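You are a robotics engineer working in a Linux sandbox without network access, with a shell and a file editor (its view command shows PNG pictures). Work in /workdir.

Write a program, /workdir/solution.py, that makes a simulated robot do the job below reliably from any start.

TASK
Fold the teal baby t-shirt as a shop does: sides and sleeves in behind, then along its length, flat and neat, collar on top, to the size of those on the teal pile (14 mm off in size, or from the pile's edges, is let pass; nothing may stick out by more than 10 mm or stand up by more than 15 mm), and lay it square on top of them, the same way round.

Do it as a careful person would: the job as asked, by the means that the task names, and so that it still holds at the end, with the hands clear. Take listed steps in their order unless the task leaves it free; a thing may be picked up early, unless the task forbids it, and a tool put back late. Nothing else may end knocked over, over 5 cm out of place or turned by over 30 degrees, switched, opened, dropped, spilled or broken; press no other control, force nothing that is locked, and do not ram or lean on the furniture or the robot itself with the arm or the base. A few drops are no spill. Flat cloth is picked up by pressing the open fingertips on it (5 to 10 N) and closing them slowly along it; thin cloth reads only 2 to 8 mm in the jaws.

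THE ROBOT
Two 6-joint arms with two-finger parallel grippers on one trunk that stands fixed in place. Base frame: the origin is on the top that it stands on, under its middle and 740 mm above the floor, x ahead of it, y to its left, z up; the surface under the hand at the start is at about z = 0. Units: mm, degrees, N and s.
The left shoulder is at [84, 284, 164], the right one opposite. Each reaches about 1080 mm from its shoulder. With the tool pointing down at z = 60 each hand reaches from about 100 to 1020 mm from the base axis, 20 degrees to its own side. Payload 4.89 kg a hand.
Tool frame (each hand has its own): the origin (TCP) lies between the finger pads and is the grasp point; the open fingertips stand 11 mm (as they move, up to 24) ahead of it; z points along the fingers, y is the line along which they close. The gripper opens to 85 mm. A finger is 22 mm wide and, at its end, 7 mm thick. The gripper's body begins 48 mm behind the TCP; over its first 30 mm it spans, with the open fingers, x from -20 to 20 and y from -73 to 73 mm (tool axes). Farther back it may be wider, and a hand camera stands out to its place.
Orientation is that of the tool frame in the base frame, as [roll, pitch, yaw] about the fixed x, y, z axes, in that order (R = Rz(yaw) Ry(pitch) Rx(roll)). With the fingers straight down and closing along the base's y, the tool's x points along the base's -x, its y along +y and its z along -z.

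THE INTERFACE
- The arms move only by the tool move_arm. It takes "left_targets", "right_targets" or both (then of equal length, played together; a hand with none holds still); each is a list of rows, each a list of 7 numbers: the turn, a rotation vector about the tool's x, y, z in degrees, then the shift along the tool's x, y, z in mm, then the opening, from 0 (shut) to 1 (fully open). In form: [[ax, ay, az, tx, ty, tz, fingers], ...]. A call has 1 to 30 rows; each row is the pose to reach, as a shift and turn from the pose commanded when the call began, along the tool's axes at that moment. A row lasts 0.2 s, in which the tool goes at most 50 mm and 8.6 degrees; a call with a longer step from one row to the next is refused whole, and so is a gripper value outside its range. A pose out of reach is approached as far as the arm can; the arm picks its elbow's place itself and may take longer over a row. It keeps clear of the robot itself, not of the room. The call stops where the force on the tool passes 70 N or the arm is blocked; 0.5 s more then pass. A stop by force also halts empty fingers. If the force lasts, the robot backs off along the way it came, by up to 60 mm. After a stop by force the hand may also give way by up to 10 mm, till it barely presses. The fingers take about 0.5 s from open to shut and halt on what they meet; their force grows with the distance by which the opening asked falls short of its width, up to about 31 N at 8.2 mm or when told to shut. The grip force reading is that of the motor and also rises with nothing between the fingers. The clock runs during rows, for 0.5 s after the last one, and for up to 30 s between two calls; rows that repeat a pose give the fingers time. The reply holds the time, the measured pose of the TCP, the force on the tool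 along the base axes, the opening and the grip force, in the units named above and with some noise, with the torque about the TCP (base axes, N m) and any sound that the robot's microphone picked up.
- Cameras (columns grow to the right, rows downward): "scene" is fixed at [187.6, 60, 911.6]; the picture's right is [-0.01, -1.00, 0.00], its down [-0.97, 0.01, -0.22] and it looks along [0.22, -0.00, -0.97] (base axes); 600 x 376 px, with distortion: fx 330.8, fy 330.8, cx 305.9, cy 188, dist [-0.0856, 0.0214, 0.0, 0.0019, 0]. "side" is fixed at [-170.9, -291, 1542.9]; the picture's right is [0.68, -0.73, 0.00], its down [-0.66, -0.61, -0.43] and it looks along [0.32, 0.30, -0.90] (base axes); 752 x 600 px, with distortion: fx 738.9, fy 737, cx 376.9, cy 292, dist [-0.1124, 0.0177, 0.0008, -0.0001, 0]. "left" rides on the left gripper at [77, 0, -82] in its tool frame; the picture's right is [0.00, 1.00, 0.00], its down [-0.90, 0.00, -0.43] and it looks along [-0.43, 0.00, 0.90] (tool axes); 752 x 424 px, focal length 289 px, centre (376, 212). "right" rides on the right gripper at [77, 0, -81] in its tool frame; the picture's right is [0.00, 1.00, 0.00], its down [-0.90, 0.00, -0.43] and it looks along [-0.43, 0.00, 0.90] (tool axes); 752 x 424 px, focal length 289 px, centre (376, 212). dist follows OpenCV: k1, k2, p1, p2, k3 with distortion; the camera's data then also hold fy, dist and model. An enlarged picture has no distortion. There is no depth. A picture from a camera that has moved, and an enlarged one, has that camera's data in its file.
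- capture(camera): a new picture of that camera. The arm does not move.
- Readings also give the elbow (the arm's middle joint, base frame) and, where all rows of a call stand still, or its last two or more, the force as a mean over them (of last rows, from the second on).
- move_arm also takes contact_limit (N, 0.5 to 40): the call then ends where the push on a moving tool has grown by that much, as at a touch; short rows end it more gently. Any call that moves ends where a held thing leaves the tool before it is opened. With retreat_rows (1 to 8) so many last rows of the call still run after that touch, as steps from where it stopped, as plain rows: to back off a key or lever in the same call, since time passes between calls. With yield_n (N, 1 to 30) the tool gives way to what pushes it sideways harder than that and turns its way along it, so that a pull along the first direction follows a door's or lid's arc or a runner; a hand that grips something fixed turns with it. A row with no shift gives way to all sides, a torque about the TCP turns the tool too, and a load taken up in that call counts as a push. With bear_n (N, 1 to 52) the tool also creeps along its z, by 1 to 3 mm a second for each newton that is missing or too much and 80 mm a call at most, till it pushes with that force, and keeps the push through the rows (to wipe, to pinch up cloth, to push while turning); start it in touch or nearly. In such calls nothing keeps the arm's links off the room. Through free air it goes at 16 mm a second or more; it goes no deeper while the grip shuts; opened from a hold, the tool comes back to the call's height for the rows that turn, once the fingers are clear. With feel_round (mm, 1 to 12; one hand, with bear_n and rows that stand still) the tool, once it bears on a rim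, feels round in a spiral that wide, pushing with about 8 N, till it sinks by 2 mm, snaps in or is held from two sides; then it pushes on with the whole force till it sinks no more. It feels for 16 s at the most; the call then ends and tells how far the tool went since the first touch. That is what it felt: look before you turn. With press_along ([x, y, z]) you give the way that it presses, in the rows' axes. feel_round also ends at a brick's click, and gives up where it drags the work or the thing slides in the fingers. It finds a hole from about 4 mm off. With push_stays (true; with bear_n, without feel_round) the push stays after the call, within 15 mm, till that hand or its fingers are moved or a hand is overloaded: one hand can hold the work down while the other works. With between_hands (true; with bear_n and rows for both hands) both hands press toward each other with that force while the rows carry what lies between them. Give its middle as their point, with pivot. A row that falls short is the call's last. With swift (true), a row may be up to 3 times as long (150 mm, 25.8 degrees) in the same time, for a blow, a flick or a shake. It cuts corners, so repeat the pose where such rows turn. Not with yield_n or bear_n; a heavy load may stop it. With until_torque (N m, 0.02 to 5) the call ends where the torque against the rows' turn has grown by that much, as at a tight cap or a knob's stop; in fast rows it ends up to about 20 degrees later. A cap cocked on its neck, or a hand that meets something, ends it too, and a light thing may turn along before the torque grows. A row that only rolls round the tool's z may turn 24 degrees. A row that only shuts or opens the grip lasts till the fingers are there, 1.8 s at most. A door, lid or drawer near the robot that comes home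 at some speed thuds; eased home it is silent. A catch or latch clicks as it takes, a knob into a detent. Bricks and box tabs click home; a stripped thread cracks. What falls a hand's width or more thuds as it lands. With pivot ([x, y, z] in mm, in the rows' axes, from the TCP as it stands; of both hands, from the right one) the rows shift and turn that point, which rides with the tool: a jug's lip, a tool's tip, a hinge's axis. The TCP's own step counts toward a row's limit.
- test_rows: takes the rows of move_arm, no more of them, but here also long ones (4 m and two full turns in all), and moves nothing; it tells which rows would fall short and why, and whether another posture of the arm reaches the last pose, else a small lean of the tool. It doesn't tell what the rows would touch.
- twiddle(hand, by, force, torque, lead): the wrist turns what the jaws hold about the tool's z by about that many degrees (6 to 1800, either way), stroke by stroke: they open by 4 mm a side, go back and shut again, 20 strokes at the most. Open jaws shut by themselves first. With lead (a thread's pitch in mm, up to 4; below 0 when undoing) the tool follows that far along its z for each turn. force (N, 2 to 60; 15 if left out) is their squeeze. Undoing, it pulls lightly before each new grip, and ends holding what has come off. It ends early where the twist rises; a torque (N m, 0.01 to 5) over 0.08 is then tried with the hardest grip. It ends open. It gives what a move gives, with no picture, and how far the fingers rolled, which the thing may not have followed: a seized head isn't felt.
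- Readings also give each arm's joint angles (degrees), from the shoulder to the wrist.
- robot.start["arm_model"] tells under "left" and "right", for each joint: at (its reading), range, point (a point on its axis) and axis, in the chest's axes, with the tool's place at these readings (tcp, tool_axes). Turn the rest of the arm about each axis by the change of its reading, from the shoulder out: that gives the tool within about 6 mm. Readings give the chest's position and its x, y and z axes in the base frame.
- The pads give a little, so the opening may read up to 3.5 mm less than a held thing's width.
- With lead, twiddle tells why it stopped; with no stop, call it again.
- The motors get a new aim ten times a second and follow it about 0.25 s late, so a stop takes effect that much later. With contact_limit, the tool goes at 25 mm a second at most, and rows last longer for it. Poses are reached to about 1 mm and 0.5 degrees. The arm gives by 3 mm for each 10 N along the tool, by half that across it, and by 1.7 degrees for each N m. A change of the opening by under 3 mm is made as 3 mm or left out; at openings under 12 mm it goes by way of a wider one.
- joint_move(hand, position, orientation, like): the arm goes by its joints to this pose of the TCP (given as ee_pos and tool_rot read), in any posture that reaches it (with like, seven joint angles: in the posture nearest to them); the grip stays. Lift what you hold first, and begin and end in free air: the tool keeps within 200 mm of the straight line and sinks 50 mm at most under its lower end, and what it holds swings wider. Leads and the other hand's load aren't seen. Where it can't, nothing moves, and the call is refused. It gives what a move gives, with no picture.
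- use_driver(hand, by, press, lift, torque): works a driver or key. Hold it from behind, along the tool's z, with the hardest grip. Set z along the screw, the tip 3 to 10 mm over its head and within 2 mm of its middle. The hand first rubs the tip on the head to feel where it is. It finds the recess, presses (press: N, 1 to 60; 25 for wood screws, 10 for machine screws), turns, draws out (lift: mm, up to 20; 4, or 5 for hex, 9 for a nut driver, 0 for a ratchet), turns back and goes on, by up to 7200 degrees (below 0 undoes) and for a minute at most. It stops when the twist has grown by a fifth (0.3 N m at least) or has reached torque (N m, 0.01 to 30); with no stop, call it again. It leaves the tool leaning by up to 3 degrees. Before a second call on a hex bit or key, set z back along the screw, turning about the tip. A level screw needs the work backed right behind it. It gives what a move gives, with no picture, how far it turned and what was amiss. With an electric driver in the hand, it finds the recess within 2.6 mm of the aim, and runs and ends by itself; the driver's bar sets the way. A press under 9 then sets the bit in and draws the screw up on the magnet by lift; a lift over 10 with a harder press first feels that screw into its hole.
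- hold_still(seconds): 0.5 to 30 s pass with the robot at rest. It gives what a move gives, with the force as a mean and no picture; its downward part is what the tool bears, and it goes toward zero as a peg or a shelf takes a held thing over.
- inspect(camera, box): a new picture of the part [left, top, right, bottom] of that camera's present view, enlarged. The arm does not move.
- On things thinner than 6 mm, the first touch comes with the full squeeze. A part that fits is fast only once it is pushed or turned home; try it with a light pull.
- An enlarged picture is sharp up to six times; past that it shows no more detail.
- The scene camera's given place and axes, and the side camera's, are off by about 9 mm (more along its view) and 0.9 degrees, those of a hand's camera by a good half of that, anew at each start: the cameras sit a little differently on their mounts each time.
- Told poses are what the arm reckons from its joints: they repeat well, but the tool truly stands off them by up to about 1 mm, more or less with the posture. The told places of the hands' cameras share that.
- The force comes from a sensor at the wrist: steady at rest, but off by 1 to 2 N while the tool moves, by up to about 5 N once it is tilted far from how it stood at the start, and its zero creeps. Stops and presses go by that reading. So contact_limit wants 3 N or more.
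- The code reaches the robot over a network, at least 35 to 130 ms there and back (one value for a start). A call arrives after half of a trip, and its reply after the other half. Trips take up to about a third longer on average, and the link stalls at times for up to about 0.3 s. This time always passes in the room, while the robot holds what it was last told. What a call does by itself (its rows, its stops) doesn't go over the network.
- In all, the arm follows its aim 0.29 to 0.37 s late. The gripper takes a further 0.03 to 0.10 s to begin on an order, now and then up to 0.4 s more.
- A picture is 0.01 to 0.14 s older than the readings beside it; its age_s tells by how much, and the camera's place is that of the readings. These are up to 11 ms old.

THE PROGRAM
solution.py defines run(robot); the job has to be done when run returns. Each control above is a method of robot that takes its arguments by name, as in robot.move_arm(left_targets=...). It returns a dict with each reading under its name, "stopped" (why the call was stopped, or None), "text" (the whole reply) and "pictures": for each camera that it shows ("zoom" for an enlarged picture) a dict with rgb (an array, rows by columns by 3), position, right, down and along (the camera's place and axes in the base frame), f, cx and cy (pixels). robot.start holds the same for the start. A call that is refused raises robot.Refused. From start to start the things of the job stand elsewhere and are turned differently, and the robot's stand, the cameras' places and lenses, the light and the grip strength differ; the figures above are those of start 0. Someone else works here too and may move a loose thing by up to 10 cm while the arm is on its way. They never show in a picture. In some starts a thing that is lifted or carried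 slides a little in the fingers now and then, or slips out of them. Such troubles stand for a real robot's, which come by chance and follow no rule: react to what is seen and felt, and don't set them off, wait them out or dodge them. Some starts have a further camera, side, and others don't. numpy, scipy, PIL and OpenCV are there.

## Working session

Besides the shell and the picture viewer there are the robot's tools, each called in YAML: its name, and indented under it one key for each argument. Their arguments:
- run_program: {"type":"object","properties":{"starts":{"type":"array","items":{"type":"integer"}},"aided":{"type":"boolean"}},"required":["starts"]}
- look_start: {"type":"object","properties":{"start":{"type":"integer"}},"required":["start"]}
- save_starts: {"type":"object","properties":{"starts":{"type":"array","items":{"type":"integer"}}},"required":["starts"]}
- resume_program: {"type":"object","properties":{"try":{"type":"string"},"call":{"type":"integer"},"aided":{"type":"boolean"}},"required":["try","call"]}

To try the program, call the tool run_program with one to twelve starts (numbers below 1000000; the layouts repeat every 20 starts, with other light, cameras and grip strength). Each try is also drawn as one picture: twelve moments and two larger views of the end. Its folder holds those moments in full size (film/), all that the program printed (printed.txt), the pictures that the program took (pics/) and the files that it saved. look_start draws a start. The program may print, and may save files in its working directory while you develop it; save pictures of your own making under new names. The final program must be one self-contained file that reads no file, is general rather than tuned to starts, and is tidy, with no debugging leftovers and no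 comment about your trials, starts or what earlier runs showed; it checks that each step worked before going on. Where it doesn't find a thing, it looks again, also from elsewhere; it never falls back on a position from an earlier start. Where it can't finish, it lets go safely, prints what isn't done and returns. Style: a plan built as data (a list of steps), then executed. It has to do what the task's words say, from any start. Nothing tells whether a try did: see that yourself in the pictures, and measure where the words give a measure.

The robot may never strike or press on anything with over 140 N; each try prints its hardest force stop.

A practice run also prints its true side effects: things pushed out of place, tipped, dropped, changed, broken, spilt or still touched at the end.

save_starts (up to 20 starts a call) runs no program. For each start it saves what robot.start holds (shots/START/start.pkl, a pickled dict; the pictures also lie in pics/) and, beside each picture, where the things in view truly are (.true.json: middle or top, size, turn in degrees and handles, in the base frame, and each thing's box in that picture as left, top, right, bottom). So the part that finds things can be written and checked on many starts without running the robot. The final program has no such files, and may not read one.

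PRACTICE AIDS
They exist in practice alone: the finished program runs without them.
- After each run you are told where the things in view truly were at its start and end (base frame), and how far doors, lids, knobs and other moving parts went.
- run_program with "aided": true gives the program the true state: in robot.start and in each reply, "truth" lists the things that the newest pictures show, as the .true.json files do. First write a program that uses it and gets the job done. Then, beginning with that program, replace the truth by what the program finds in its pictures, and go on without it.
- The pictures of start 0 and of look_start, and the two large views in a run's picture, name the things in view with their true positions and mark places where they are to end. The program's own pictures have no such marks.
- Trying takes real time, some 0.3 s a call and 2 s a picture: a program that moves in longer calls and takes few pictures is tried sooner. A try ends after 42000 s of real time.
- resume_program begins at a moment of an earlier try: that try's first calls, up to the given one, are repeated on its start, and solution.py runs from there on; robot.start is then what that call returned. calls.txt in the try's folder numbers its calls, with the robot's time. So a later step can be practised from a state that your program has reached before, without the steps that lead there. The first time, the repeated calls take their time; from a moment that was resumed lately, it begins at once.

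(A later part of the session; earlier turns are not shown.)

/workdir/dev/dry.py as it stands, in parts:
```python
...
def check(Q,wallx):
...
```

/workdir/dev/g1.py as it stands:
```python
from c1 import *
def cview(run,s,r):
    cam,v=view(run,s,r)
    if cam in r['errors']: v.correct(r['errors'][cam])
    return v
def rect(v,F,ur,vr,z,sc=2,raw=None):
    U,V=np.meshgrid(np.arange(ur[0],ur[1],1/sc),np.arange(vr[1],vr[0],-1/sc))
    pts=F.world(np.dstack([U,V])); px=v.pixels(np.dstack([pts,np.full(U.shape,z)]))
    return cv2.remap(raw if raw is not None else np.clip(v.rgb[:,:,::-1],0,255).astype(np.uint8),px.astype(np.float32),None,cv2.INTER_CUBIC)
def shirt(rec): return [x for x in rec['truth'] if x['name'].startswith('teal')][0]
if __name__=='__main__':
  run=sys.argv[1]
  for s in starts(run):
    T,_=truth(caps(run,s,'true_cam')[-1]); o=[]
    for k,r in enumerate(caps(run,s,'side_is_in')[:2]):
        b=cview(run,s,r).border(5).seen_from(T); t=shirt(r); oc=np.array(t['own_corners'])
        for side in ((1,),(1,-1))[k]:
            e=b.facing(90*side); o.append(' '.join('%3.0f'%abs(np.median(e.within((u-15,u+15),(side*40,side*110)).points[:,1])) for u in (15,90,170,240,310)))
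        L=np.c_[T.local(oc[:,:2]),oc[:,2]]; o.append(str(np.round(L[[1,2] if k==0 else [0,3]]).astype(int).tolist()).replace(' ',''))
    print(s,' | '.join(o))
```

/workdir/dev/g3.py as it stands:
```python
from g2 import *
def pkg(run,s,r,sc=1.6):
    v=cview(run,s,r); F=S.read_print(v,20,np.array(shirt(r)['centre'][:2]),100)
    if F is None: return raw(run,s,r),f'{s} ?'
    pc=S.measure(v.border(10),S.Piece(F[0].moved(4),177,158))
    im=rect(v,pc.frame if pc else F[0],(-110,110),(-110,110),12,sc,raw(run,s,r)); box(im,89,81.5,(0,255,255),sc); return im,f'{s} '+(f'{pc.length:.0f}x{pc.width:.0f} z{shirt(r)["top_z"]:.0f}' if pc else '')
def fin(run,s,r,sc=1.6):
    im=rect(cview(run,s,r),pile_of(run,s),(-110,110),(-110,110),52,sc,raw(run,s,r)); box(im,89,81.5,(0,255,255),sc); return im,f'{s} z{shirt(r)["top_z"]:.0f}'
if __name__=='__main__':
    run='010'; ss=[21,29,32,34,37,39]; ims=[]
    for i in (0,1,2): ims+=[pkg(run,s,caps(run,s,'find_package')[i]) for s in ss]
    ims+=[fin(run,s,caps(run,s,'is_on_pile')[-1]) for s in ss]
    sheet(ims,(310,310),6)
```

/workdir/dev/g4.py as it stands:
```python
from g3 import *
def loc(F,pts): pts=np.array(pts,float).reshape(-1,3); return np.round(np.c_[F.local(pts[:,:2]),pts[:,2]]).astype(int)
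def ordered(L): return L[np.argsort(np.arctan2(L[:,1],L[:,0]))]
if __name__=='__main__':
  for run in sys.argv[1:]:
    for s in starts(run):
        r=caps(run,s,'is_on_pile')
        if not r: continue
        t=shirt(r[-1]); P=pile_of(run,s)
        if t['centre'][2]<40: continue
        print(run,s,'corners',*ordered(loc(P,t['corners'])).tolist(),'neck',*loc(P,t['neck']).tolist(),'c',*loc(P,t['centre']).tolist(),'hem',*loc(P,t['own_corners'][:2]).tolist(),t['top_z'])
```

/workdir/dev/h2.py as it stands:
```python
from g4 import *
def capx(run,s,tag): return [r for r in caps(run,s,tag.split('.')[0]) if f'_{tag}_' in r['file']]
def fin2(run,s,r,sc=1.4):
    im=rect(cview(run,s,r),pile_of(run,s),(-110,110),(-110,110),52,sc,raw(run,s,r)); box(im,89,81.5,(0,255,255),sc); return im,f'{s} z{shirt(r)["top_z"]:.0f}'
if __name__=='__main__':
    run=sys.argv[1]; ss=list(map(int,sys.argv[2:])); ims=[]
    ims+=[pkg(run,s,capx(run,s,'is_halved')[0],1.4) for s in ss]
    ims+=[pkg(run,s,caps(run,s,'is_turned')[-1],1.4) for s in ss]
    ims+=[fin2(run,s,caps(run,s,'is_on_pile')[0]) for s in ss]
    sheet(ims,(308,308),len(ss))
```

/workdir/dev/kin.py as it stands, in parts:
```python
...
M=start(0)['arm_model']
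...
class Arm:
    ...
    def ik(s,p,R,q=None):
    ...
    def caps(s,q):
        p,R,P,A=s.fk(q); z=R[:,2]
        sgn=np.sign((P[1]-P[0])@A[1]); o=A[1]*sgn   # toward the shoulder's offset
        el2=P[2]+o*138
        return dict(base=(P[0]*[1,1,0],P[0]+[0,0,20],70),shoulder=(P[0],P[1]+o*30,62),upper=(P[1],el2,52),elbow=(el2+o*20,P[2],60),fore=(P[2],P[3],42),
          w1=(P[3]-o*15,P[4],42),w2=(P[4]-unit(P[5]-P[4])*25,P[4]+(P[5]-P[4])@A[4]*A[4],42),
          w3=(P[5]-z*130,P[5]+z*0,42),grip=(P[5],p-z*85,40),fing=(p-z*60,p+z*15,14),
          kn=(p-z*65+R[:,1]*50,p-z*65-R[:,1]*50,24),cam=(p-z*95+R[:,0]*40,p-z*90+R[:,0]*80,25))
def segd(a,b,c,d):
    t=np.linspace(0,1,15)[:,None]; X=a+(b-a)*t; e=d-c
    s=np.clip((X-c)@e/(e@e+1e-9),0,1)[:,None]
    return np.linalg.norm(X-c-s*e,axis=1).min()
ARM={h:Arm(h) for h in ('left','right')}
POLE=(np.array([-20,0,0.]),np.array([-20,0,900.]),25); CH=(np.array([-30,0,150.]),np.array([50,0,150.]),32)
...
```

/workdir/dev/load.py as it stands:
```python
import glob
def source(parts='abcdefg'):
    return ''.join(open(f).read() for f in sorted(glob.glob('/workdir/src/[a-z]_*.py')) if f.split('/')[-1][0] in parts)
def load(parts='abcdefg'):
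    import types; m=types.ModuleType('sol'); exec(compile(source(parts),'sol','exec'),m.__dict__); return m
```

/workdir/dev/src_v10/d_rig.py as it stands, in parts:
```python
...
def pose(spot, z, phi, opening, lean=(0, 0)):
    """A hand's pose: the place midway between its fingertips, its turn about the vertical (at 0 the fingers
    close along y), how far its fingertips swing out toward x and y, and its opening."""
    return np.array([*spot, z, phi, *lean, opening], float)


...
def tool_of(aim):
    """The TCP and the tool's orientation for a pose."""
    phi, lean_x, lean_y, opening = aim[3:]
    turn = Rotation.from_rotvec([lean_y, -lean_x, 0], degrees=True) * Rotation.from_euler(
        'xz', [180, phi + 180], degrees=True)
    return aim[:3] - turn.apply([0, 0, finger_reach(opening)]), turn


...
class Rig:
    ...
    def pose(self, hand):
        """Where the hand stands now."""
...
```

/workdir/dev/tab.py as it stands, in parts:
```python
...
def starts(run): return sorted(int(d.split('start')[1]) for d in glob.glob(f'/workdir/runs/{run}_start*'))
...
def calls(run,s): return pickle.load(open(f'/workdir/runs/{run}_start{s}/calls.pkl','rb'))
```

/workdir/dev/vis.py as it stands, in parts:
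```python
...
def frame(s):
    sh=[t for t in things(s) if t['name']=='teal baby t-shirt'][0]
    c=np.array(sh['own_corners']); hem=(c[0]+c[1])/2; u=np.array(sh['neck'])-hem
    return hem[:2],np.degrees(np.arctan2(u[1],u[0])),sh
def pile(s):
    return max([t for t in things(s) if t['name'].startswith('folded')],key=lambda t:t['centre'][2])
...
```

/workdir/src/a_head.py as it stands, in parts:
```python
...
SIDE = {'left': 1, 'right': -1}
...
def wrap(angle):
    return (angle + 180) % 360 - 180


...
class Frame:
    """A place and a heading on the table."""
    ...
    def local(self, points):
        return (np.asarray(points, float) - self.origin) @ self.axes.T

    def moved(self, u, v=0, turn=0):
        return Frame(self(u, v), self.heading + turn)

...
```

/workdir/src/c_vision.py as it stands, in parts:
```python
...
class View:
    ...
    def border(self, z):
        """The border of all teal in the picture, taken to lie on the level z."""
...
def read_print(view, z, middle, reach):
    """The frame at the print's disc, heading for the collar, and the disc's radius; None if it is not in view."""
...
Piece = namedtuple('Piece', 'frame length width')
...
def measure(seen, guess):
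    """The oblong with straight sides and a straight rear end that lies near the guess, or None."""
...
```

```bash
cd /workdir/dev; python - <<'E'
from g4 import *
import glob
c=[c for c in calls('011',11) if c[0]=='move_arm' and c[1].endswith('.lay')][0]; print(c[3]['text'][700:])
for run in ('009','010','011'):
  for s in starts(run):
    for i,c in enumerate(calls(run,s)):
        t=c[3].get('text','')
        for l in t.split('\n'):
            if any(k in l for k in ('leant','out of reach','would meet','brush','touch')): print(run,s,i+1,c[1],l[:200])
for k in range(20):
    from vis import pile,frame
    p=pile(k); print(k,p['centre'][:2],round(p['yaw']+90),end=' | ')
E
cat kin.py; sed -n 1,25p search1.py
```

```text
by 17.0 mm and 0.0 degrees)
left joints allow a turn about the tool's z of: [110.0, -230.0]
right joints allow a turn about the tool's z of: [10.0, -60.0]
the right upper arm leant on something, up to 5 N
chest position: [0.0, 0.1, 164.1]
chest axes: [[1.0, 0.0, 0.0], [0.0, 1.0, 0.0], [0.0, 0.0, 1.0]]
009 39 66 turn_round right hand out of reach, approached as far as the arm can: row 28 (row 28: joint 6 at its end (1 is at the shoulder); short by 3.0 mm and 2.0 degrees)
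010 20 56 _turn._side left hand out of reach, approached as far as the arm can: row 10 (row 10: the arm would meet the robot's body; short by 20.0 mm and 0.0 degrees)
010 21 55 _turn._side left hand out of reach, approached as far as the arm can: row 10 (row 10: the arm would meet the robot's body; short by 9.0 mm and 0.0 degrees)
010 23 55 _turn._side left hand out of reach, approached as far as the arm can: row 10 (row 10: the arm would meet the robot's body; short by 21.0 mm and 0.0 degrees)
010 24 55 _turn._side left hand out of reach, approached as far as the arm can: row 10 (row 10: the arm would meet the robot's body; short by 9.0 mm and 0.0 degrees)
010 25 55 _turn._side left hand out of reach, approached as far as the arm can: row 10 (row 10: the arm would meet the robot's body; short by 12.0 mm and 0.0 degrees)
010 29 55 _turn._side left hand out of reach, approached as far as the arm can: row 9 (row 9: the arm would meet the robot's body; short by 5.0 mm and 1.0 degrees)
010 30 56 _turn._side left hand out of reach, approached as far as the arm can: row 10 (row 10: the arm would meet the robot's body; short by 25.0 mm and 0.0 degrees)
010 31 56 _turn._side left hand out of reach, approached as far as the arm can: row 9 (row 9: the arm would meet the robot's body; short by 22.0 mm and 1.0 degrees)
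010 32 55 _turn._side left hand out of reach, approached as far as the arm can: row 10 (row 10: the arm would meet the robot's body; short by 8.0 mm and 0.0 degrees)
010 34 55 _turn._side left hand out of reach, approached as far as the arm can: row 10 (row 10: the arm would meet the robot's body; short by 18.0 mm and 0.0 degrees)
010 37 55 _turn._side left hand out of reach, approached as far as the arm can: row 9 (row 9: the arm would meet the robot's body; short by 20.0 mm and 1.0 degrees)
010 39 55 _turn._side left hand out of reach, approached as far as the arm can: row 9 (row 9: the arm would meet the robot's body; short by 8.0 mm and 0.0 degrees)
011 11 95 lay_on_pile.lay right hand out of reach, approached as far as the arm can: row 5 (row 5: the arm would meet the robot's body; short by 17.0 mm and 0.0 degrees)
011 11 95 lay_on_pile.lay the right upper arm leant on something, up to 5 N
011 11 96 _let2.let_go right hand out of reach, approached as far as the arm can: row 3 (row 3: the arm would meet the robot's body; short by 10.0 mm and 7.0 degrees)
011 11 96 _let2.let_go the right upper arm leant on something, up to 5 N
0 [273.0, -330.0] -27 | 1 [297.0, -384.0] 19 | 2 [374.0, -366.0] 11 | 3 [366.0, -380.0] -28 | 4 [287.0, -335.0] -1 | 5 [252.0, -332.0] 9 | 6 [265.0, -357.0] 3 | 7 [314.0, -338.0] 9 | 8 [274.0, -328.0] 9 | 9 [413.0, -284.0] 26 | 10 [301.0, -342.0] -23 | 11 [189.0, -210.0] -11 | 12 [290.0, -345.0] -5 | 13 [241.0, -269.0] -11 | 14 [363.0, -311.0] -37 | 15 [303.0, -371.0] -23 | 16 [288.0, -249.0] 23 | 17 [320.0, -308.0] 29 | 18 [333.0, -271.0] -16 | 19 [334.0, -258.0] -1 | import numpy as np
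from scipy.spatial.transform import Rotation as Rot
from vis import start
from lib0 import down, unit
M=start(0)['arm_model']
def rod(a,t):
    K=np.array([[0,-a[2],a[1]],[a[2],0,-a[0]],[-a[1],a[0],0]]); return np.eye(3)+np.sin(t)*K+(1-np.cos(t))*K@K
class Arm:
    def __init__(s,h):
        m=M[h]; s.h=h; idx=[0,1,3,4,5,6]
        s.at=np.array(m['at'])[idx]; s.pt=np.array(m['point'])[idx]+[0,0,164]; s.ax=np.array([unit(m['axis'][i]) for i in idx]); s.rng=np.array(m['range'])[idx]
        s.tcp=np.array(m['tcp'])+[0,0,164]; s.R=np.array(m['tool_axes']).T
    def fk(s,q):
        R=np.eye(3); t=np.zeros(3); P=[];A=[]
        for i in range(6):
            P.append(R@s.pt[i]+t); A.append(R@s.ax[i])
            r=rod(s.ax[i],np.radians(q[i]-s.at[i])); t=t+R@(s.pt[i]-r@s.pt[i]); R=R@r
        return R@s.tcp+t,R@s.R,np.array(P),np.array(A)
    def ik(s,p,R,q=None):
        q=s.at.copy() if q is None else q.copy()
        for it in range(80):
            p0,R0,P,A=s.fk(q)
            e=np.r_[(p-p0)/300,Rot.from_matrix(R@R0.T).as_rotvec()]
            n=np.linalg.norm(e)
            if n<1e-3: return q,True
            if n>0.3: e*=0.3/n
            J=np.vstack([np.cross(A,p0-P).T/300,A.T])
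            q=np.clip(q+np.degrees(J.T@np.linalg.solve(J@J.T+1e-4*np.eye(6),e)),s.rng[:,0],s.rng[:,1])
        return q,False
    def caps(s,q):
        p,R,P,A=s.fk(q); z=R[:,2]
        sgn=np.sign((P[1]-P[0])@A[1]); o=A[1]*sgn   # toward the shoulder's offset
        el2=P[2]+o*138
        return dict(base=(P[0]*[1,1,0],P[0]+[0,0,20],70),shoulder=(P[0],P[1]+o*30,62),upper=(P[1],el2,52),elbow=(el2+o*20,P[2],60),fore=(P[2],P[3],42),
          w1=(P[3]-o*15,P[4],42),w2=(P[4]-unit(P[5]-P[4])*25,P[4]+(P[5]-P[4])@A[4]*A[4],42),
          w3=(P[5]-z*130,P[5]+z*0,42),grip=(P[5],p-z*85,40),fing=(p-z*60,p+z*15,14),
          kn=(p-z*65+R[:,1]*50,p-z*65-R[:,1]*50,24),cam=(p-z*95+R[:,0]*40,p-z*90+R[:,0]*80,25))
def segd(a,b,c,d):
    t=np.linspace(0,1,15)[:,None]; X=a+(b-a)*t; e=d-c
    s=np.clip((X-c)@e/(e@e+1e-9),0,1)[:,None]
    return np.linalg.norm(X-c-s*e,axis=1).min()
ARM={h:Arm(h) for h in ('left','right')}
POLE=(np.array([-20,0,0.]),np.array([-20,0,900.]),25); CH=(np.array([-30,0,150.]),np.array([50,0,150.]),32)
def clear(poses,q0=None):
    Q={};C={}
    for h,(p,R) in poses.items():
        q,ok=ARM[h].ik(np.asarray(p,float),R,None if q0 is None else q0[h])
        if not ok: return (-999,h+' unreachable'),None
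        Q[h]=q; C[h]=ARM[h].caps(q)
    res=[]
    if len(C)==2:
        for a,x in C['left'].items():
            for b,y in C['right'].items(): res.append((segd(x[0],x[1],y[0],y[1])-x[2]-y[2],f'L{a}-R{b}'))
    for h in C:
        for a,x in C[h].items():
            for nm,y in (('pole',POLE),('chest',CH)): res.append((segd(x[0],x[1],y[0],y[1])-x[2]-y[2],f'{h[0]}{a}-{nm}'))
        for a in ('w2','w3','grip','fing','kn','cam'):
            for b in ('base','shoulder','upper'):
                x,y=C[h][a],C[h][b]; res.append((segd(x[0],x[1],y[0],y[1])-x[2]-y[2],f'{h[0]}{a}-{b}'))
        for a in ('grip','kn','cam'):
            x,y=C[h][a],C[h]['fore']; res.append((segd(x[0],x[1],y[0],y[1])-x[2]-y[2],f'{h[0]}{a}-fore'))
    m=min(res); return (round(m[0]),m[1]),Q
if __name__=='__main__':
    for h in ARM:
        p,R,P,A=ARM[h].fk(ARM[h].at); print(np.round(P),np.round(p))
    print(ARM['left'].fk([13.6,6.2,138.2,144.7,89.9,9.3])[0])
    for hem,ang in (((201,84),7),((160,60),0),((113,50),-4),((150,25),24),((197,148),-23),((128,128),-22),((61,135),8),((73,57),9)):
        u=np.array([np.cos(np.radians(ang)),np.sin(np.radians(ang)),0]); v=np.array([-u[1],u[0],0]); W=lambda a,b,z:np.r_[hem,0]+u*a+v*b+[0,0,z]
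        print(hem,ang)
        for far,near in (('left','right'),('right','left')):
          for sd in (1,-1):
            out=[]
            for (a,b,z,b2,z2) in ((250,205,25,130,25),(250,82,140,82,70),(250,-40,35,35,35)):
                out.append(clear({far:(W(a,sd*b,z),down(ang)),near:(W(15,sd*b2,z2),down(ang))})[0])
            print('   far',far,'side',sd,out)
from kin import *
from lib0 import Frame, tip
import itertools,sys
from functools import lru_cache
def solo(h,p,R,wall=600):
    q0=ARM[h].at.copy()
    # seed the wrist roll
    hd=np.degrees(np.arctan2(p[1]-ARM[h].pt[0][1],p[0]-60)); phi=np.degrees(np.arctan2(-R[1,0],-R[0,0]))
    q0[0]=(-hd-18) if h=='left' else hd-18
    q0[5]=((q0[0]+phi if h=='left' else q0[0]-phi)+180)%360-180
    c,Q=clear({h:(p,R)},{h:q0})
    if Q is None: return c,None
    C=ARM[h].caps(Q[h]); res=[c]
    for a,x in C.items():
        for e in x[:2]:
            res.append((round(wall-e[0]-x[2]),h[0]+a+'-wall')); res.append((round(550-e[1]-x[2]),h[0]+a+'-lwall'))
            if a not in('fing','base'): res.append((round(e[2]-x[2])+15,h[0]+a+'-table'))
            res.append((round(np.hypot(max(0,wall-160-e[0]),max(0,535-e[2]))-x[2]),h[0]+a+'-shelf'))
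    res.append((round(175-abs(Q[h][5]))*3,h[0]+'q7'))
    return min(res),C
def pair(Cl,Cr):
    return min((round(segd(x[0],x[1],y[0],y[1])-x[2]-y[2]),f'L{a}-R{b}') for a,x in Cl.items() for b,y in Cr.items() if not (a=='base' and b=='base'))
def best(seqs):
    """seqs: two lists of (point, phi, lean, leandir); try both hand assignments and flips"""
    out=[]
```

View /workdir/runs/011_start11/film.png

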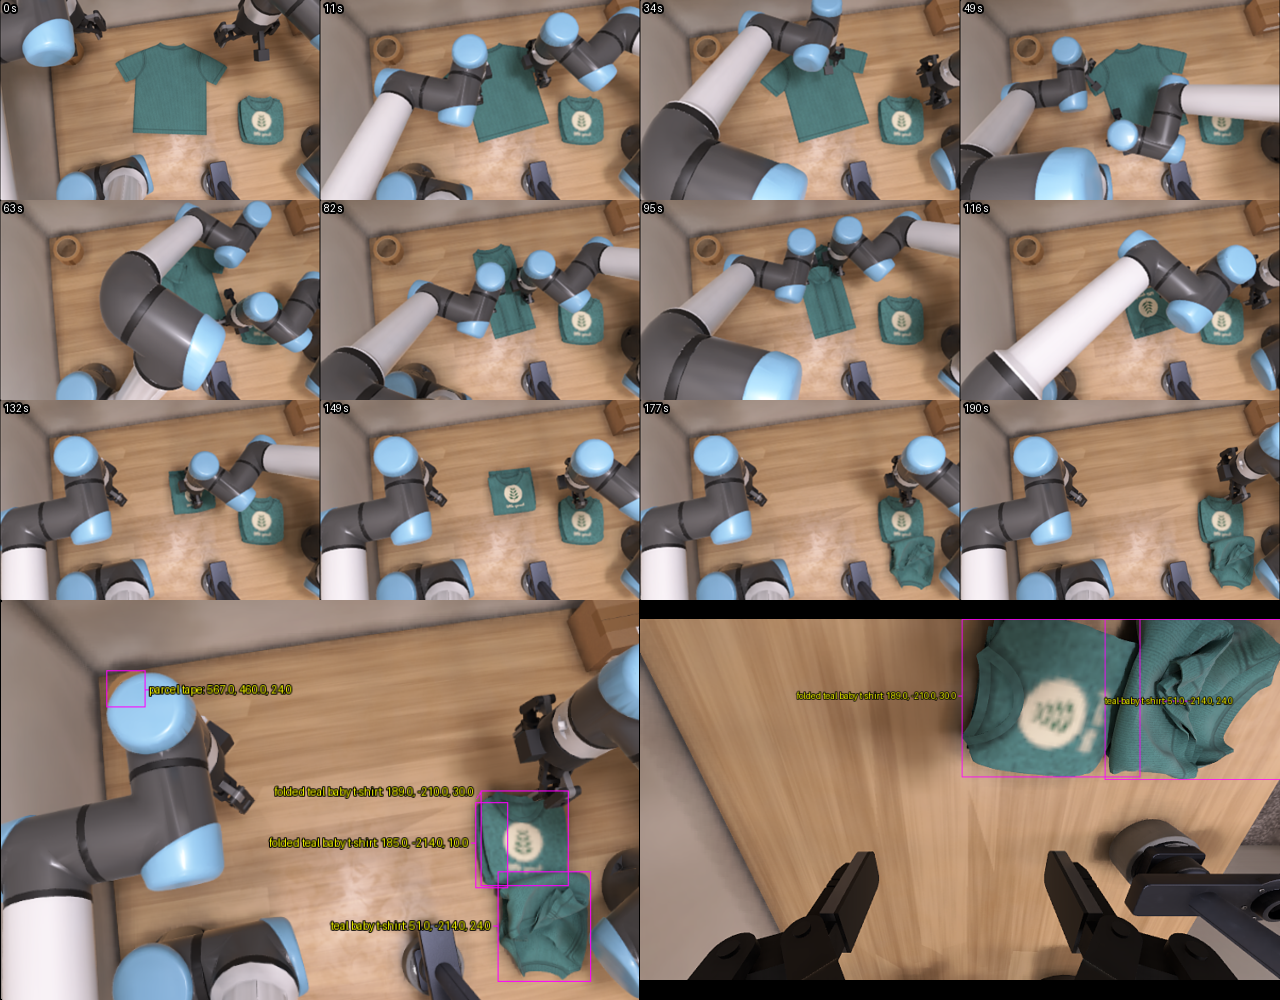

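```bash
cd /workdir/dev; cat > /tmp/q.py <<'E'
import sys; sys.path.insert(0,'/workdir/dev')
from tab import *
from kin import *
def pairs(h,q):
    C=ARM[h].caps(np.array(q)[[0,1,3,4,5,6]]); res=[]
    for a in ('w1','w2','w3','grip','fing','kn','cam'):
        for b in ('base','shoulder','upper')+(('fore',) if a in('grip','kn','cam') else ()):
            x,y=C[a],C[b]; res.append((round(segd(x[0],x[1],y[0],y[1])-x[2]-y[2]),f'{a}-{b}'))
    for a,x in C.items():
        for nm,y in (('pole',POLE),('chest',CH)): res.append((round(segd(x[0],x[1],y[0],y[1])-x[2]-y[2]),f'{a}-{nm}'))
    return sorted(res)[:4]
for run,s,n,h in (('011',11,95,'right'),('011',11,96,'right'),('011',11,93,'right'),('010',20,56,'left'),('010',21,55,'left'),('010',29,55,'left'),('010',31,56,'left')):
    r=calls(run,s)[n-1][3]; print(run,s,n,r[h+'_ee_pos'],r[h+'_tool_rot'],r[h+'_wrist_force'],r[h+'_moment'],pairs(h,r[h+'_joint angles']))
q=calls('011',11)[94][3]['right_joint angles']; C=ARM['right'].caps(np.array(q)[[0,1,3,4,5,6]])
for k,v in C.items(): print(k,np.round(v[0]),np.round(v[1]),v[2])
print(M['right']['point'],M['right']['axis'])
E
python /tmp/q.py; ls ../runs/011_start11/film; grep -n "lay_on\|measure" ../runs/011_start11/log.txt | cut -c1-100 | tail -12; OMP_NUM_THREADS=1 python fake.py 11 | grep "lay\|bring"
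```

```text
011 11 95 [101.4, -256.1, 203.4] [139.3, -24.9, -90.6] [2.9, 0.5, 2.5] [0.12, -0.35, 0.11] [(23, 'fing-shoulder'), (33, 'fing-upper'), (79, 'fing-base'), (83, 'kn-shoulder')]
011 11 96 [98.6, -256.6, 204.0] [139.3, -24.9, -90.6] [-0.5, -0.2, 1.6] [0.05, -0.16, 0.07] [(21, 'fing-shoulder'), (32, 'fing-upper'), (77, 'fing-base'), (82, 'kn-shoulder')]
011 11 93 [170.7, -269.0, 226.9] [153.7, -22.1, -94.7] [-0.1, 0.8, 1.3] [0.08, -0.15, 0.1] [(79, 'fing-shoulder'), (92, 'cam-fore'), (93, 'fing-upper'), (98, 'fing-base')]
010 20 56 [249.8, 177.3, 113.5] [179.8, 44.7, 89.9] [1.2, 0.7, 1.0] [-0.01, 0.13, -0.11] [(4, 'kn-shoulder'), (31, 'grip-shoulder'), (33, 'w1-base'), (37, 'w3-shoulder')]
010 21 55 [254.3, 178.8, 102.2] [179.8, 45.3, 89.7] [0.8, 1.2, 1.6] [0.08, 0.11, -0.15] [(8, 'kn-shoulder'), (26, 'w1-base'), (34, 'grip-shoulder'), (37, 'w3-shoulder')]
010 29 55 [246.1, 172.7, 118.0] [179.9, 44.1, 90.1] [1.1, -2.1, -0.2] [0.22, 0.11, -0.12] [(7, 'kn-shoulder'), (33, 'grip-shoulder'), (35, 'w1-base'), (39, 'w3-shoulder')]
010 31 56 [253.9, 181.5, 115.3] [179.5, 44.5, 89.7] [0.5, -1.6, -0.2] [0.14, 0.06, 0.0] [(4, 'kn-shoulder'), (33, 'grip-shoulder'), (37, 'kn-upper'), (38, 'w1-base')]
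base [  60. -420.    0.] [  60. -420.  184.] 70
shoulder [  60. -420.  164.] [ -10. -267.  164.] 62
upper [   2. -295.  164.] [-148. -356.  557.] 52
elbow [-156. -338.  557.] [ -90. -481.  557.] 60
fore [ -90. -481.  557.] [ 250. -325.  442.] 42
w1 [ 257. -338.  442.] [ 197. -209.  442.] 42
w2 [ 198. -209.  467.] [ 260. -181.  370.] 42
w3 [ 280. -171.  390.] [ 194. -212.  301.] 42
grip [ 194. -212.  301.] [ 157. -229.  262.] 40
fing [ 140. -237.  245.] [  91. -261.  193.] 14
kn [ 106. -222.  278.] [ 181. -250.  218.] 24
cam [ 163. -263.  285.] [ 159. -300.  299.] 25
[[60.0, -420.0, 0.0], [-5.9, -298.8, 0.0], [-5.9, -298.8, 0.0], [6.0, -441.4, 421.1], [349.5, -254.5, 394.2], [288.8, -143.0, 394.2], [376.7, -95.2, 294.3]] [[0.0, 0.0, 1.0], [-0.4779, 0.8784, 0.0], [0.0, 0.0, 0.0], [-0.4779, 0.8784, 0.0], [0.4779, -0.8784, 0.0], [-0.8784, -0.4779, -0.0004], [0.0003, 0.0002, -1.0]]
00_0s.png
01_11s.png
02_34s.png
03_49s.png
04_63s.png
05_82s.png
06_95s.png
07_116s.png
08_132s.png
09_149s.png
10_177s.png
11_190s.png
270:[93 lay_on_pile.bring] t=163.5 wall=3638 rows=11 stop=None
273:<94 lay_on_pile.pile_has_moved left> [{'centre': [167.0, -208.0, 155.0], 'top_z': 243.0, 'own_co
275:[95 lay_on_pile.lay] t=165.5 wall=3750 rows=17 stop=None
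287:  -> measure None
293:  -> measure None
299:  -> measure None
309:  -> measure None
315:  -> measure None
321:  -> measure None
331:  -> measure None
337:  -> measure None
343:  -> measure None
46 take/lay_on_pile (46, 'Lw2-Rw2', '1/2')
49 go/lift/lay_on_pile (37, 'lelbow-lwall', '9/9')
50 go/bring/lay_on_pile (40, 'lelbow-lwall', '1/11')
51 go/lay (24, 'rfing-shoulder', '5/16')
52 go/lay (52, 'rkn-shoulder', '1/8')
```

```bash
cd /workdir/dev; grep -l test_rows *.py ../runs/*/calls.txt 2>/dev/null | head -3; cat > k1.py <<'E'
import sys,numpy as np
from kin import *
from search1 import pair
from dry import check
from vis import pile
from load import load
S=load()
def fing(Q):
    res=[]
    for h in Q:
        C=ARM[h].caps(Q[h])
        for b in ('base','shoulder','upper'):
            x,y=C['fing'],C[b]; res.append((round(segd(x[0],x[1],y[0],y[1])-x[2]-y[2])-18,f'{h[0]}fing-{b}'))
    return min(res)
Q0={'left':np.array([44.6,5.9,110.7,114.2,48.7,-56.2]),'right':np.array([19.9,-25.5,125.1,66.3,97.1,-58.1])}
def station(P,ahead,z,lean,splay,v=(65,-65),L=168):
    Q={}
    for (h,side),vv in zip(S.SIDE.items(),v):
        aim=S.pose(P(-L/2+ahead,vv),z,P.heading-90*side,0,-(np.array(lean)+(0,side*splay))@P.axes)
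        p,R=S.tool_of(aim); q,ok=ARM[h].ik(p,R.as_matrix(),Q0[h])
        if not ok: return (-999,h)
        Q[h]=q
    return min(check(Q,600),fing(Q))
def piles():
    for k in range(20):
        p=pile(k); yield k,S.Frame(p['centre'][:2],p['yaw']+90)
if __name__=='__main__':
    for k,P in piles():
        if k not in map(int,sys.argv[1:]): continue
        print(k,np.round(P.origin),P.heading)
        for ly in (10,20,26,32,38,44):
            print('  ly',ly,*['%4d %-15s'%station(P,-6,170,(lx,ly),5) for lx in (14,22,30,38,46)])
E
OMP_NUM_THREADS=1 python k1.py 11 13 5 6 0 8 16
```

```text
0 [ 273. -330.] -27.0
  ly 10  -30 rfing-shoulder   -30 rfing-shoulder   -29 rfing-shoulder   -29 rfing-shoulder   -28 rfing-shoulder 
  ly 20    0 rfing-shoulder    -4 rfing-shoulder    -7 rfing-shoulder    -9 rfing-shoulder   -11 rfing-shoulder 
  ly 26   11 rfing-shoulder     7 rfing-shoulder     3 rfing-shoulder     0 rfing-shoulder    -3 rfing-shoulder 
  ly 32   19 rfing-shoulder    15 rfing-shoulder    11 rfing-shoulder     7 rfing-shoulder     4 rfing-shoulder 
  ly 38   25 rfing-shoulder    21 rfing-shoulder    17 rfing-shoulder    14 rfing-shoulder    10 rfing-shoulder 
  ly 44   29 rfing-shoulder    26 rfing-shoulder    22 rfing-shoulder    19 rfing-shoulder    15 rfing-shoulder 
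5 [ 252. -332.] 9.0
  ly 10  -61 Lfing-Rshoulder  -48 Lfing-Rshoulder  -33 Lfing-Rshoulder  -22 Lfing-Rshoulder  -15 Lfing-Rshoulder
  ly 20  -28 Lfing-Rshoulder  -13 Lfing-Rshoulder   -4 Lfing-Rshoulder    2 Lfing-Rshoulder    6 Lfing-Rshoulder
  ly 26   -1 Lfing-Rshoulder    7 Lfing-Rshoulder   12 Lfing-Rshoulder   15 Lfing-Rshoulder   17 Lfing-Rshoulder
  ly 32   14 rfing-base        15 rfing-base        16 rfing-base        17 rfing-base        18 rfing-base     
  ly 38   14 rfing-base        15 rfing-base        16 rfing-base        17 rfing-base        18 rfing-base     
  ly 44   13 rfing-base        15 rfing-base        16 rfing-base        17 rfing-base        17 rfing-base     
6 [ 265. -357.] 3.0
  ly 10  -61 Lfing-Rshoulder  -43 Lfing-Rshoulder  -28 Lfing-Rshoulder  -18 Lfing-Rshoulder  -10 Lfing-Rshoulder
  ly 20  -25 Lfing-Rshoulder  -10 Lfing-Rshoulder    0 Lfing-Rshoulder    6 Lfing-Rshoulder   10 Lfing-Rshoulder
  ly 26    1 Lfing-Rshoulder   10 Lfing-Rshoulder   15 Lfing-Rshoulder   19 Lfing-Rshoulder   21 Lfing-Rshoulder
  ly 32   18 rfing-base        20 rfing-base        21 rfing-base        22 rfing-base        23 rfing-base     
  ly 38   18 rfing-base        19 rfing-base        21 rfing-base        22 rfing-base        22 rfing-base     
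  ly 44   18 rfing-base        19 rfing-base        20 rfing-base        21 rfing-base        22 rfing-base     
8 [ 274. -328.] 9.0
  ly 10  -37 Lfing-Rshoulder  -18 Lfing-Rshoulder   -5 Lfing-Rshoulder    4 Lfing-Rshoulder   10 Lfing-Rshoulder
  ly 20    3 Lfing-Rshoulder   14 Lfing-Rshoulder   22 Lfing-Rshoulder   27 Lfing-Rshoulder   30 Lfing-Rshoulder
  ly 26   26 Lfing-Rshoulder   33 Lfing-Rshoulder   37 Lfing-Rshoulder   39 rfing-base        40 rfing-base     
  ly 32   36 rfing-base        37 rfing-base        38 rfing-base        39 rfing-base        40 rfing-base     
  ly 38   36 rfing-base        37 rfing-base        38 rfing-base        39 rfing-base        40 rfing-base     
  ly 44   36 rfing-base        37 rfing-base        38 rfing-base        39 rfing-base        40 rfing-base     
11 [ 189. -210.] -11.0
  ly 10  -12 rfing-shoulder   -26 rfing-shoulder   -36 rfing-shoulder   -43 rfing-shoulder   -48 rfing-shoulder 
  ly 20   18 rfing-shoulder     4 rfing-shoulder    -7 rfing-shoulder   -16 rfing-shoulder   -23 rfing-shoulder 
  ly 26   29 rfing-shoulder    17 rfing-shoulder     6 rfing-shoulder    -3 rfing-shoulder   -11 rfing-shoulder 
  ly 32   38 rfing-shoulder    27 rfing-shoulder    17 rfing-shoulder     8 rfing-shoulder     0 rfing-shoulder 
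  ly 38   44 rfing-shoulder    35 rfing-shoulder    25 rfing-shoulder    17 rfing-shoulder     9 rfing-shoulder 
  ly 44   38 Lgrip-Rw3         39 Lgrip-Rw3         32 rfing-shoulder    24 rfing-shoulder    17 rfing-shoulder 
13 [ 241. -269.] -11.0
  ly 10  -25 rfing-shoulder   -26 rfing-shoulder   -26 rfing-shoulder   -26 rfing-shoulder   -25 rfing-shoulder 
  ly 20    5 rfing-shoulder     0 rfing-shoulder    -3 rfing-shoulder    -6 rfing-shoulder    -8 rfing-shoulder 
  ly 26   16 rfing-shoulder    11 rfing-shoulder     7 rfing-shoulder     3 rfing-shoulder     0 rfing-shoulder 
  ly 32   24 rfing-shoulder    19 rfing-shoulder    15 rfing-shoulder    11 rfing-shoulder     8 rfing-shoulder 
  ly 38   30 rfing-shoulder    25 rfing-shoulder    21 rfing-shoulder    18 rfing-shoulder    14 rfing-shoulder 
  ly 44   34 rfing-shoulder    30 rfing-shoulder    26 rfing-shoulder    23 rfing-shoulder    19 rfing-shoulder 
16 [ 288. -249.] 23.0
  ly 10   41 Lfing-Rshoulder   52 Lfing-Rshoulder   60 Lfing-Rshoulder   66 Lfing-Rshoulder   67 Lgrip-Rgrip    
  ly 20   64 Lgrip-Rgrip       64 Lgrip-Rgrip       64 Lgrip-Rgrip       64 Lgrip-Rgrip       63 Lgrip-Rgrip    
  ly 26   59 Lgrip-Rw3         59 Lgrip-Rw3         59 Lgrip-Rw3         59 Lgrip-Rw3         59 Lgrip-Rw3      
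  ly 32   53 Lgrip-Rw3         53 Lgrip-Rw3         53 Lgrip-Rw3         53 Lgrip-Rw3         53 Lgrip-Rw3      
  ly 38   46 Lgrip-Rw3         46 Lgrip-Rw3         47 Lgrip-Rw3         47 Lgrip-Rw3         48 Lgrip-Rw3      
  ly 44   38 Lgrip-Rw3         39 Lgrip-Rw3         40 Lgrip-Rw3         40 Lgrip-Rw3         41 Lgrip-Rw3      
```

```bash
cd /workdir/dev; cat > h3.py <<'E'
from h2 import *
def stage(run,s,r,floor=0):
    v=cview(run,s,r); t=shirt(r); F=S.read_print(v,floor+20,np.array(t['centre'][:2]),100)
    pc=F and S.measure(v.border(floor+14),S.Piece(F[0].moved(4),170,160))
    if not pc: return '?'
    f=pc.frame.moved(-pc.length/2); oc=f.local(np.array(t['own_corners'])[:2,:2]); n=f.local(t['neck'][:2]); d=f.local(F[0].origin)
    ang=np.degrees(np.arctan2(oc[0,0]-oc[1,0],abs(oc[0,1]-oc[1,1])))
    return f"{pc.length:.0f}x{pc.width:.0f} hem{oc[:,0].mean():4.0f}{oc[:,1].mean():3.0f} a{ang:3.0f} neck{n[0]:4.0f}{n[1]:3.0f} d{d[0]:3.0f}{d[1]:3.0f} t{S.wrap(F[0].heading-f.heading):3.0f} z{t['top_z']-floor:3.0f}"
if __name__=='__main__':
    run=sys.argv[1]
    for s in starts(run):
        a=capx(run,s,'is_halved'); b=caps(run,s,'is_turned'); c=caps(run,s,'is_on_pile'); d=caps(run,s,'_clear')
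        print('%3d'%s,' | '.join([stage(run,s,r[i],fl) for r,i,fl in ((a,0,0),(b,0,0),(c,0,40),(d,-1,40)) if r]))
E
python h3.py 011; python g1.py 011
```

```text
  0 167x163 hem 164  1 a -3 neck 152  6 d 69  0 t  1 z 35 | 169x162 hem 165  0 a -2 neck 150  9 d 69  0 t  1 z 33 | 174x169 hem 172  2 a  6 neck 151  7 d 64  2 t  2 z 29 | 174x170 hem 172  2 a  5 neck 150  8 d 65  2 t  3 z 28
  2 165x160 hem 159  2 a -2 neck 158 -0 d 76 -3 t -3 z 36 | 165x159 hem 159  2 a -1 neck 156  3 d 73 -3 t -2 z 34 | 167x163 hem 159 -0 a 10 neck 155 -0 d 70 -0 t -3 z 39 | 166x164 hem 161 -1 a 11 neck 154  0 d 71 -0 t -3 z 31
  3 164x161 hem 157 -1 a  3 neck 155 -7 d 71 -4 t  1 z 36 | 165x160 hem 159  5 a  2 neck 153  3 d 70 -4 t  4 z 33 | 167x167 hem 163  6 a 12 neck 150  6 d 66  2 t  0 z 32 | 168x167 hem 166  4 a 12 neck 149  6 d 66  2 t -1 z 29
  4 164x164 hem 156  1 a -2 neck 157 -7 d 75 -7 t -3 z 38 | 165x162 hem 160 -2 a  0 neck 160 -6 d 75 -8 t -1 z 39 | 166x171 hem 156 -0 a 11 neck 153 -3 d 69 -6 t -2 z 35 | 166x171 hem 158 -2 a 11 neck 153 -1 d 70 -5 t -2 z 30
  6 164x162 hem 160  1 a  1 neck 156 -5 d 71 -5 t -2 z 34 | 165x163 hem 161  3 a  3 neck 154  1 d 71 -3 t -0 z 32 | 167x166 hem 164  2 a 17 neck 149 -1 d 68 -2 t -5 z 37 | 169x166 hem 164  0 a 19 neck 149 -2 d 69 -2 t -6 z 32
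  7 167x168 hem 164 -1 a  2 neck 158 -5 d 75 -5 t -1 z 41 | 166x166 hem 165  1 a  3 neck 155  1 d 72 -5 t -2 z 40 | 163x172 hem 158  3 a  4 neck 147  2 d 66 -5 t  0 z 33 | 163x173 hem 162 -0 a  5 neck 148  1 d 67 -5 t  0 z 32
  8 171x165 hem 165  2 a -0 neck 141 -2 d 66 -3 t  0 z 34 | 172x164 hem 166  0 a  2 neck 147  2 d 67 -3 t  1 z 33 | ?
 11 164x164 hem 160 -4 a -2 neck 152 -4 d 70 -2 t -1 z 35 | 167x164 hem 164 -3 a -2 neck 153  6 d 71 -1 t -1 z 34 | ?
 13 166x159 hem 162  0 a  1 neck 153 -1 d 72 -2 t -1 z 32 | 167x159 hem 165  0 a  1 neck 151  5 d 72 -2 t  0 z 32 | 168x161 hem 167  3 a  5 neck 148  6 d 68 -2 t -2 z 30 | 169x161 hem 168  1 a  4 neck 148  6 d 69 -2 t -2 z 30
 15 165x168 hem 161 -1 a -2 neck 152 -3 d 71 -4 t  1 z 36 | 166x167 hem 164 -0 a  1 neck 152  7 d 69 -4 t  4 z 32 | 169x170 hem 165 -4 a  9 neck 151  5 d 69 -3 t  2 z 39 | 170x171 hem 169 -2 a  8 neck 150  5 d 69 -3 t  2 z 34
 16 171x172 hem 167 -2 a  3 neck 150 -3 d 64 -4 t  2 z 36 | 173x172 hem 165 -3 a  4 neck 142  2 d 65 -3 t  1 z 34 | ?
 18 167x162 hem 164 -2 a -2 neck 153-10 d 69 -2 t -3 z 37 | 167x159 hem 164 -0 a -3 neck 151 -3 d 68 -4 t -1 z 33 | 170x166 hem 166 -2 a  9 neck 147 -0 d 65 -2 t -4 z 40 | 172x165 hem 166 -3 a 11 neck 147 -1 d 66 -2 t -5 z 33
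0  78  79  80  80  80 | [[3,30,11],[263,-46,9]] |  78  78  77  76  74 |  79  79  77  77  78 | [[5,-34,10],[257,34,18]]
2  79  81  82  82  81 | [[5,29,11],[264,-44,11]] |  80  79  78  76  73 |  76  76  76  77  78 | [[4,-30,10],[258,35,20]]
3  78  79  79  79  78 | [[8,29,10],[263,-45,11]] |  78  77  76  75  72 |  79  80  80  81  84 | [[3,-34,11],[260,30,19]]
4  73  75  76  78  77 | [[3,22,16],[259,-41,16]] |  74  74  74  74  71 |  80  82  83  83  83 | [[5,-36,13],[258,23,23]]
6  77  80  80  79  78 | [[3,29,10],[260,-46,12]] |  76  78  77  75  72 |  80  81  80  80  82 | [[3,-35,10],[263,40,15]]
7  78  81  82  81  80 | [[3,31,11],[259,-30,19]] |  73  75  77  77  75 |  84  84  82  81  79 | [[0,-39,11],[258,23,23]]
8  78  80  80  80  78 | [[8,30,11],[261,-46,13]] |  78  78  76  74  71 |  79  80  81  81  80 | [[5,-32,12],[256,28,24]]
11  74  76  77  78  77 | [[2,28,11],[259,-39,18]] |  72  73  73  73  71 |  83  84  84  84  84 | [[5,-35,12],[259,21,24]]
13  77  79  79  80  78 | [[6,24,15],[257,-33,15]] |  75  76  76  76  73 |  81  81  79  79  79 | [[3,-35,11],[264,33,16]]
15  80  81  81  79  77 | [[3,33,11],[257,-40,19]] |  79  80  78  76  73 |  80  82  82  82  83 | [[5,-36,12],[257,25,17]]
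16  76  80  81  81  79 | [[6,28,10],[253,-31,22]] |  75  77  77  76  72 |  81  83  83  83  83 | [[3,-40,10],[261,33,21]]
18  82  83  82  80  78 | [[2,31,11],[261,-44,14]] |  81  81  78  75  71 |  78  79  80  81  84 | [[5,-31,12],[260,23,21]]
```

```bash
cd /workdir; ls; ls dev runs | head -150; wc -l src/*.py
```

```text
dev
pics
runs
shots
solution.py
src
start0
view
dev:
build.py
c1.py
c2.py
c3.py
c4.py
crops.py
debug.py
dry.py
dry4.py
dry5.py
e1.py
e2.py
e3.py
e4.py
e5.py
fake.py
fk2.py
g1.py
g2.py
g3.py
g4.py
g5.py
h1.py
h2.py
h3.py
k1.py
keys.py
kin.py
lib0.py
load.py
logs.py
mont.py
piles.py
s6.py
s7.py
s8.py
search1.py
search2.py
search3.py
search4.py
search5.py
sheet.py
src_v10
t1.py
t2.py
t3.py
t4.py
tab.py
table.py
tpl.pkl
v10.py
v11.py
v8.py
vis.py

runs:
002_start0
004_start15
004_start35
004_start55
005_start115
005_start135
005_start15
005_start155
005_start175
005_start195
005_start215
005_start235
005_start35
005_start55
005_start75
005_start95
006_start0
006_start1
006_start11
006_start16
006_start19
006_start2
006_start3
006_start4
006_start5
006_start6
006_start7
006_start9
007_start115
007_start135
007_start15
007_start155
007_start175
007_start195
007_start215
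007_start235
007_start35
007_start55
007_start75
007_start95
008_start20
008_start21
008_start23
008_start24
008_start25
008_start29
008_start30
008_start31
008_start32
008_start34
008_start37
008_start39
009_start20
009_start21
009_start23
009_start24
009_start25
009_start29
009_start30
009_start31
009_start32
009_start34
009_start37
009_start39
010_start20
010_start21
010_start23
010_start24
010_start25
010_start29
010_start30
010_start31
010_start32
010_start34
010_start37
010_start39
011_start0
011_start11
011_start13
011_start15
011_start16
011_start18
011_start2
011_start3
011_start4
011_start6
011_start7
011_start8
  118 src/a_head.py
   16 src/b_model.py
  274 src/c_vision.py
  138 src/d_rig.py
  433 src/e_job.py
   44 src/f_plan.py
 1023 total
```

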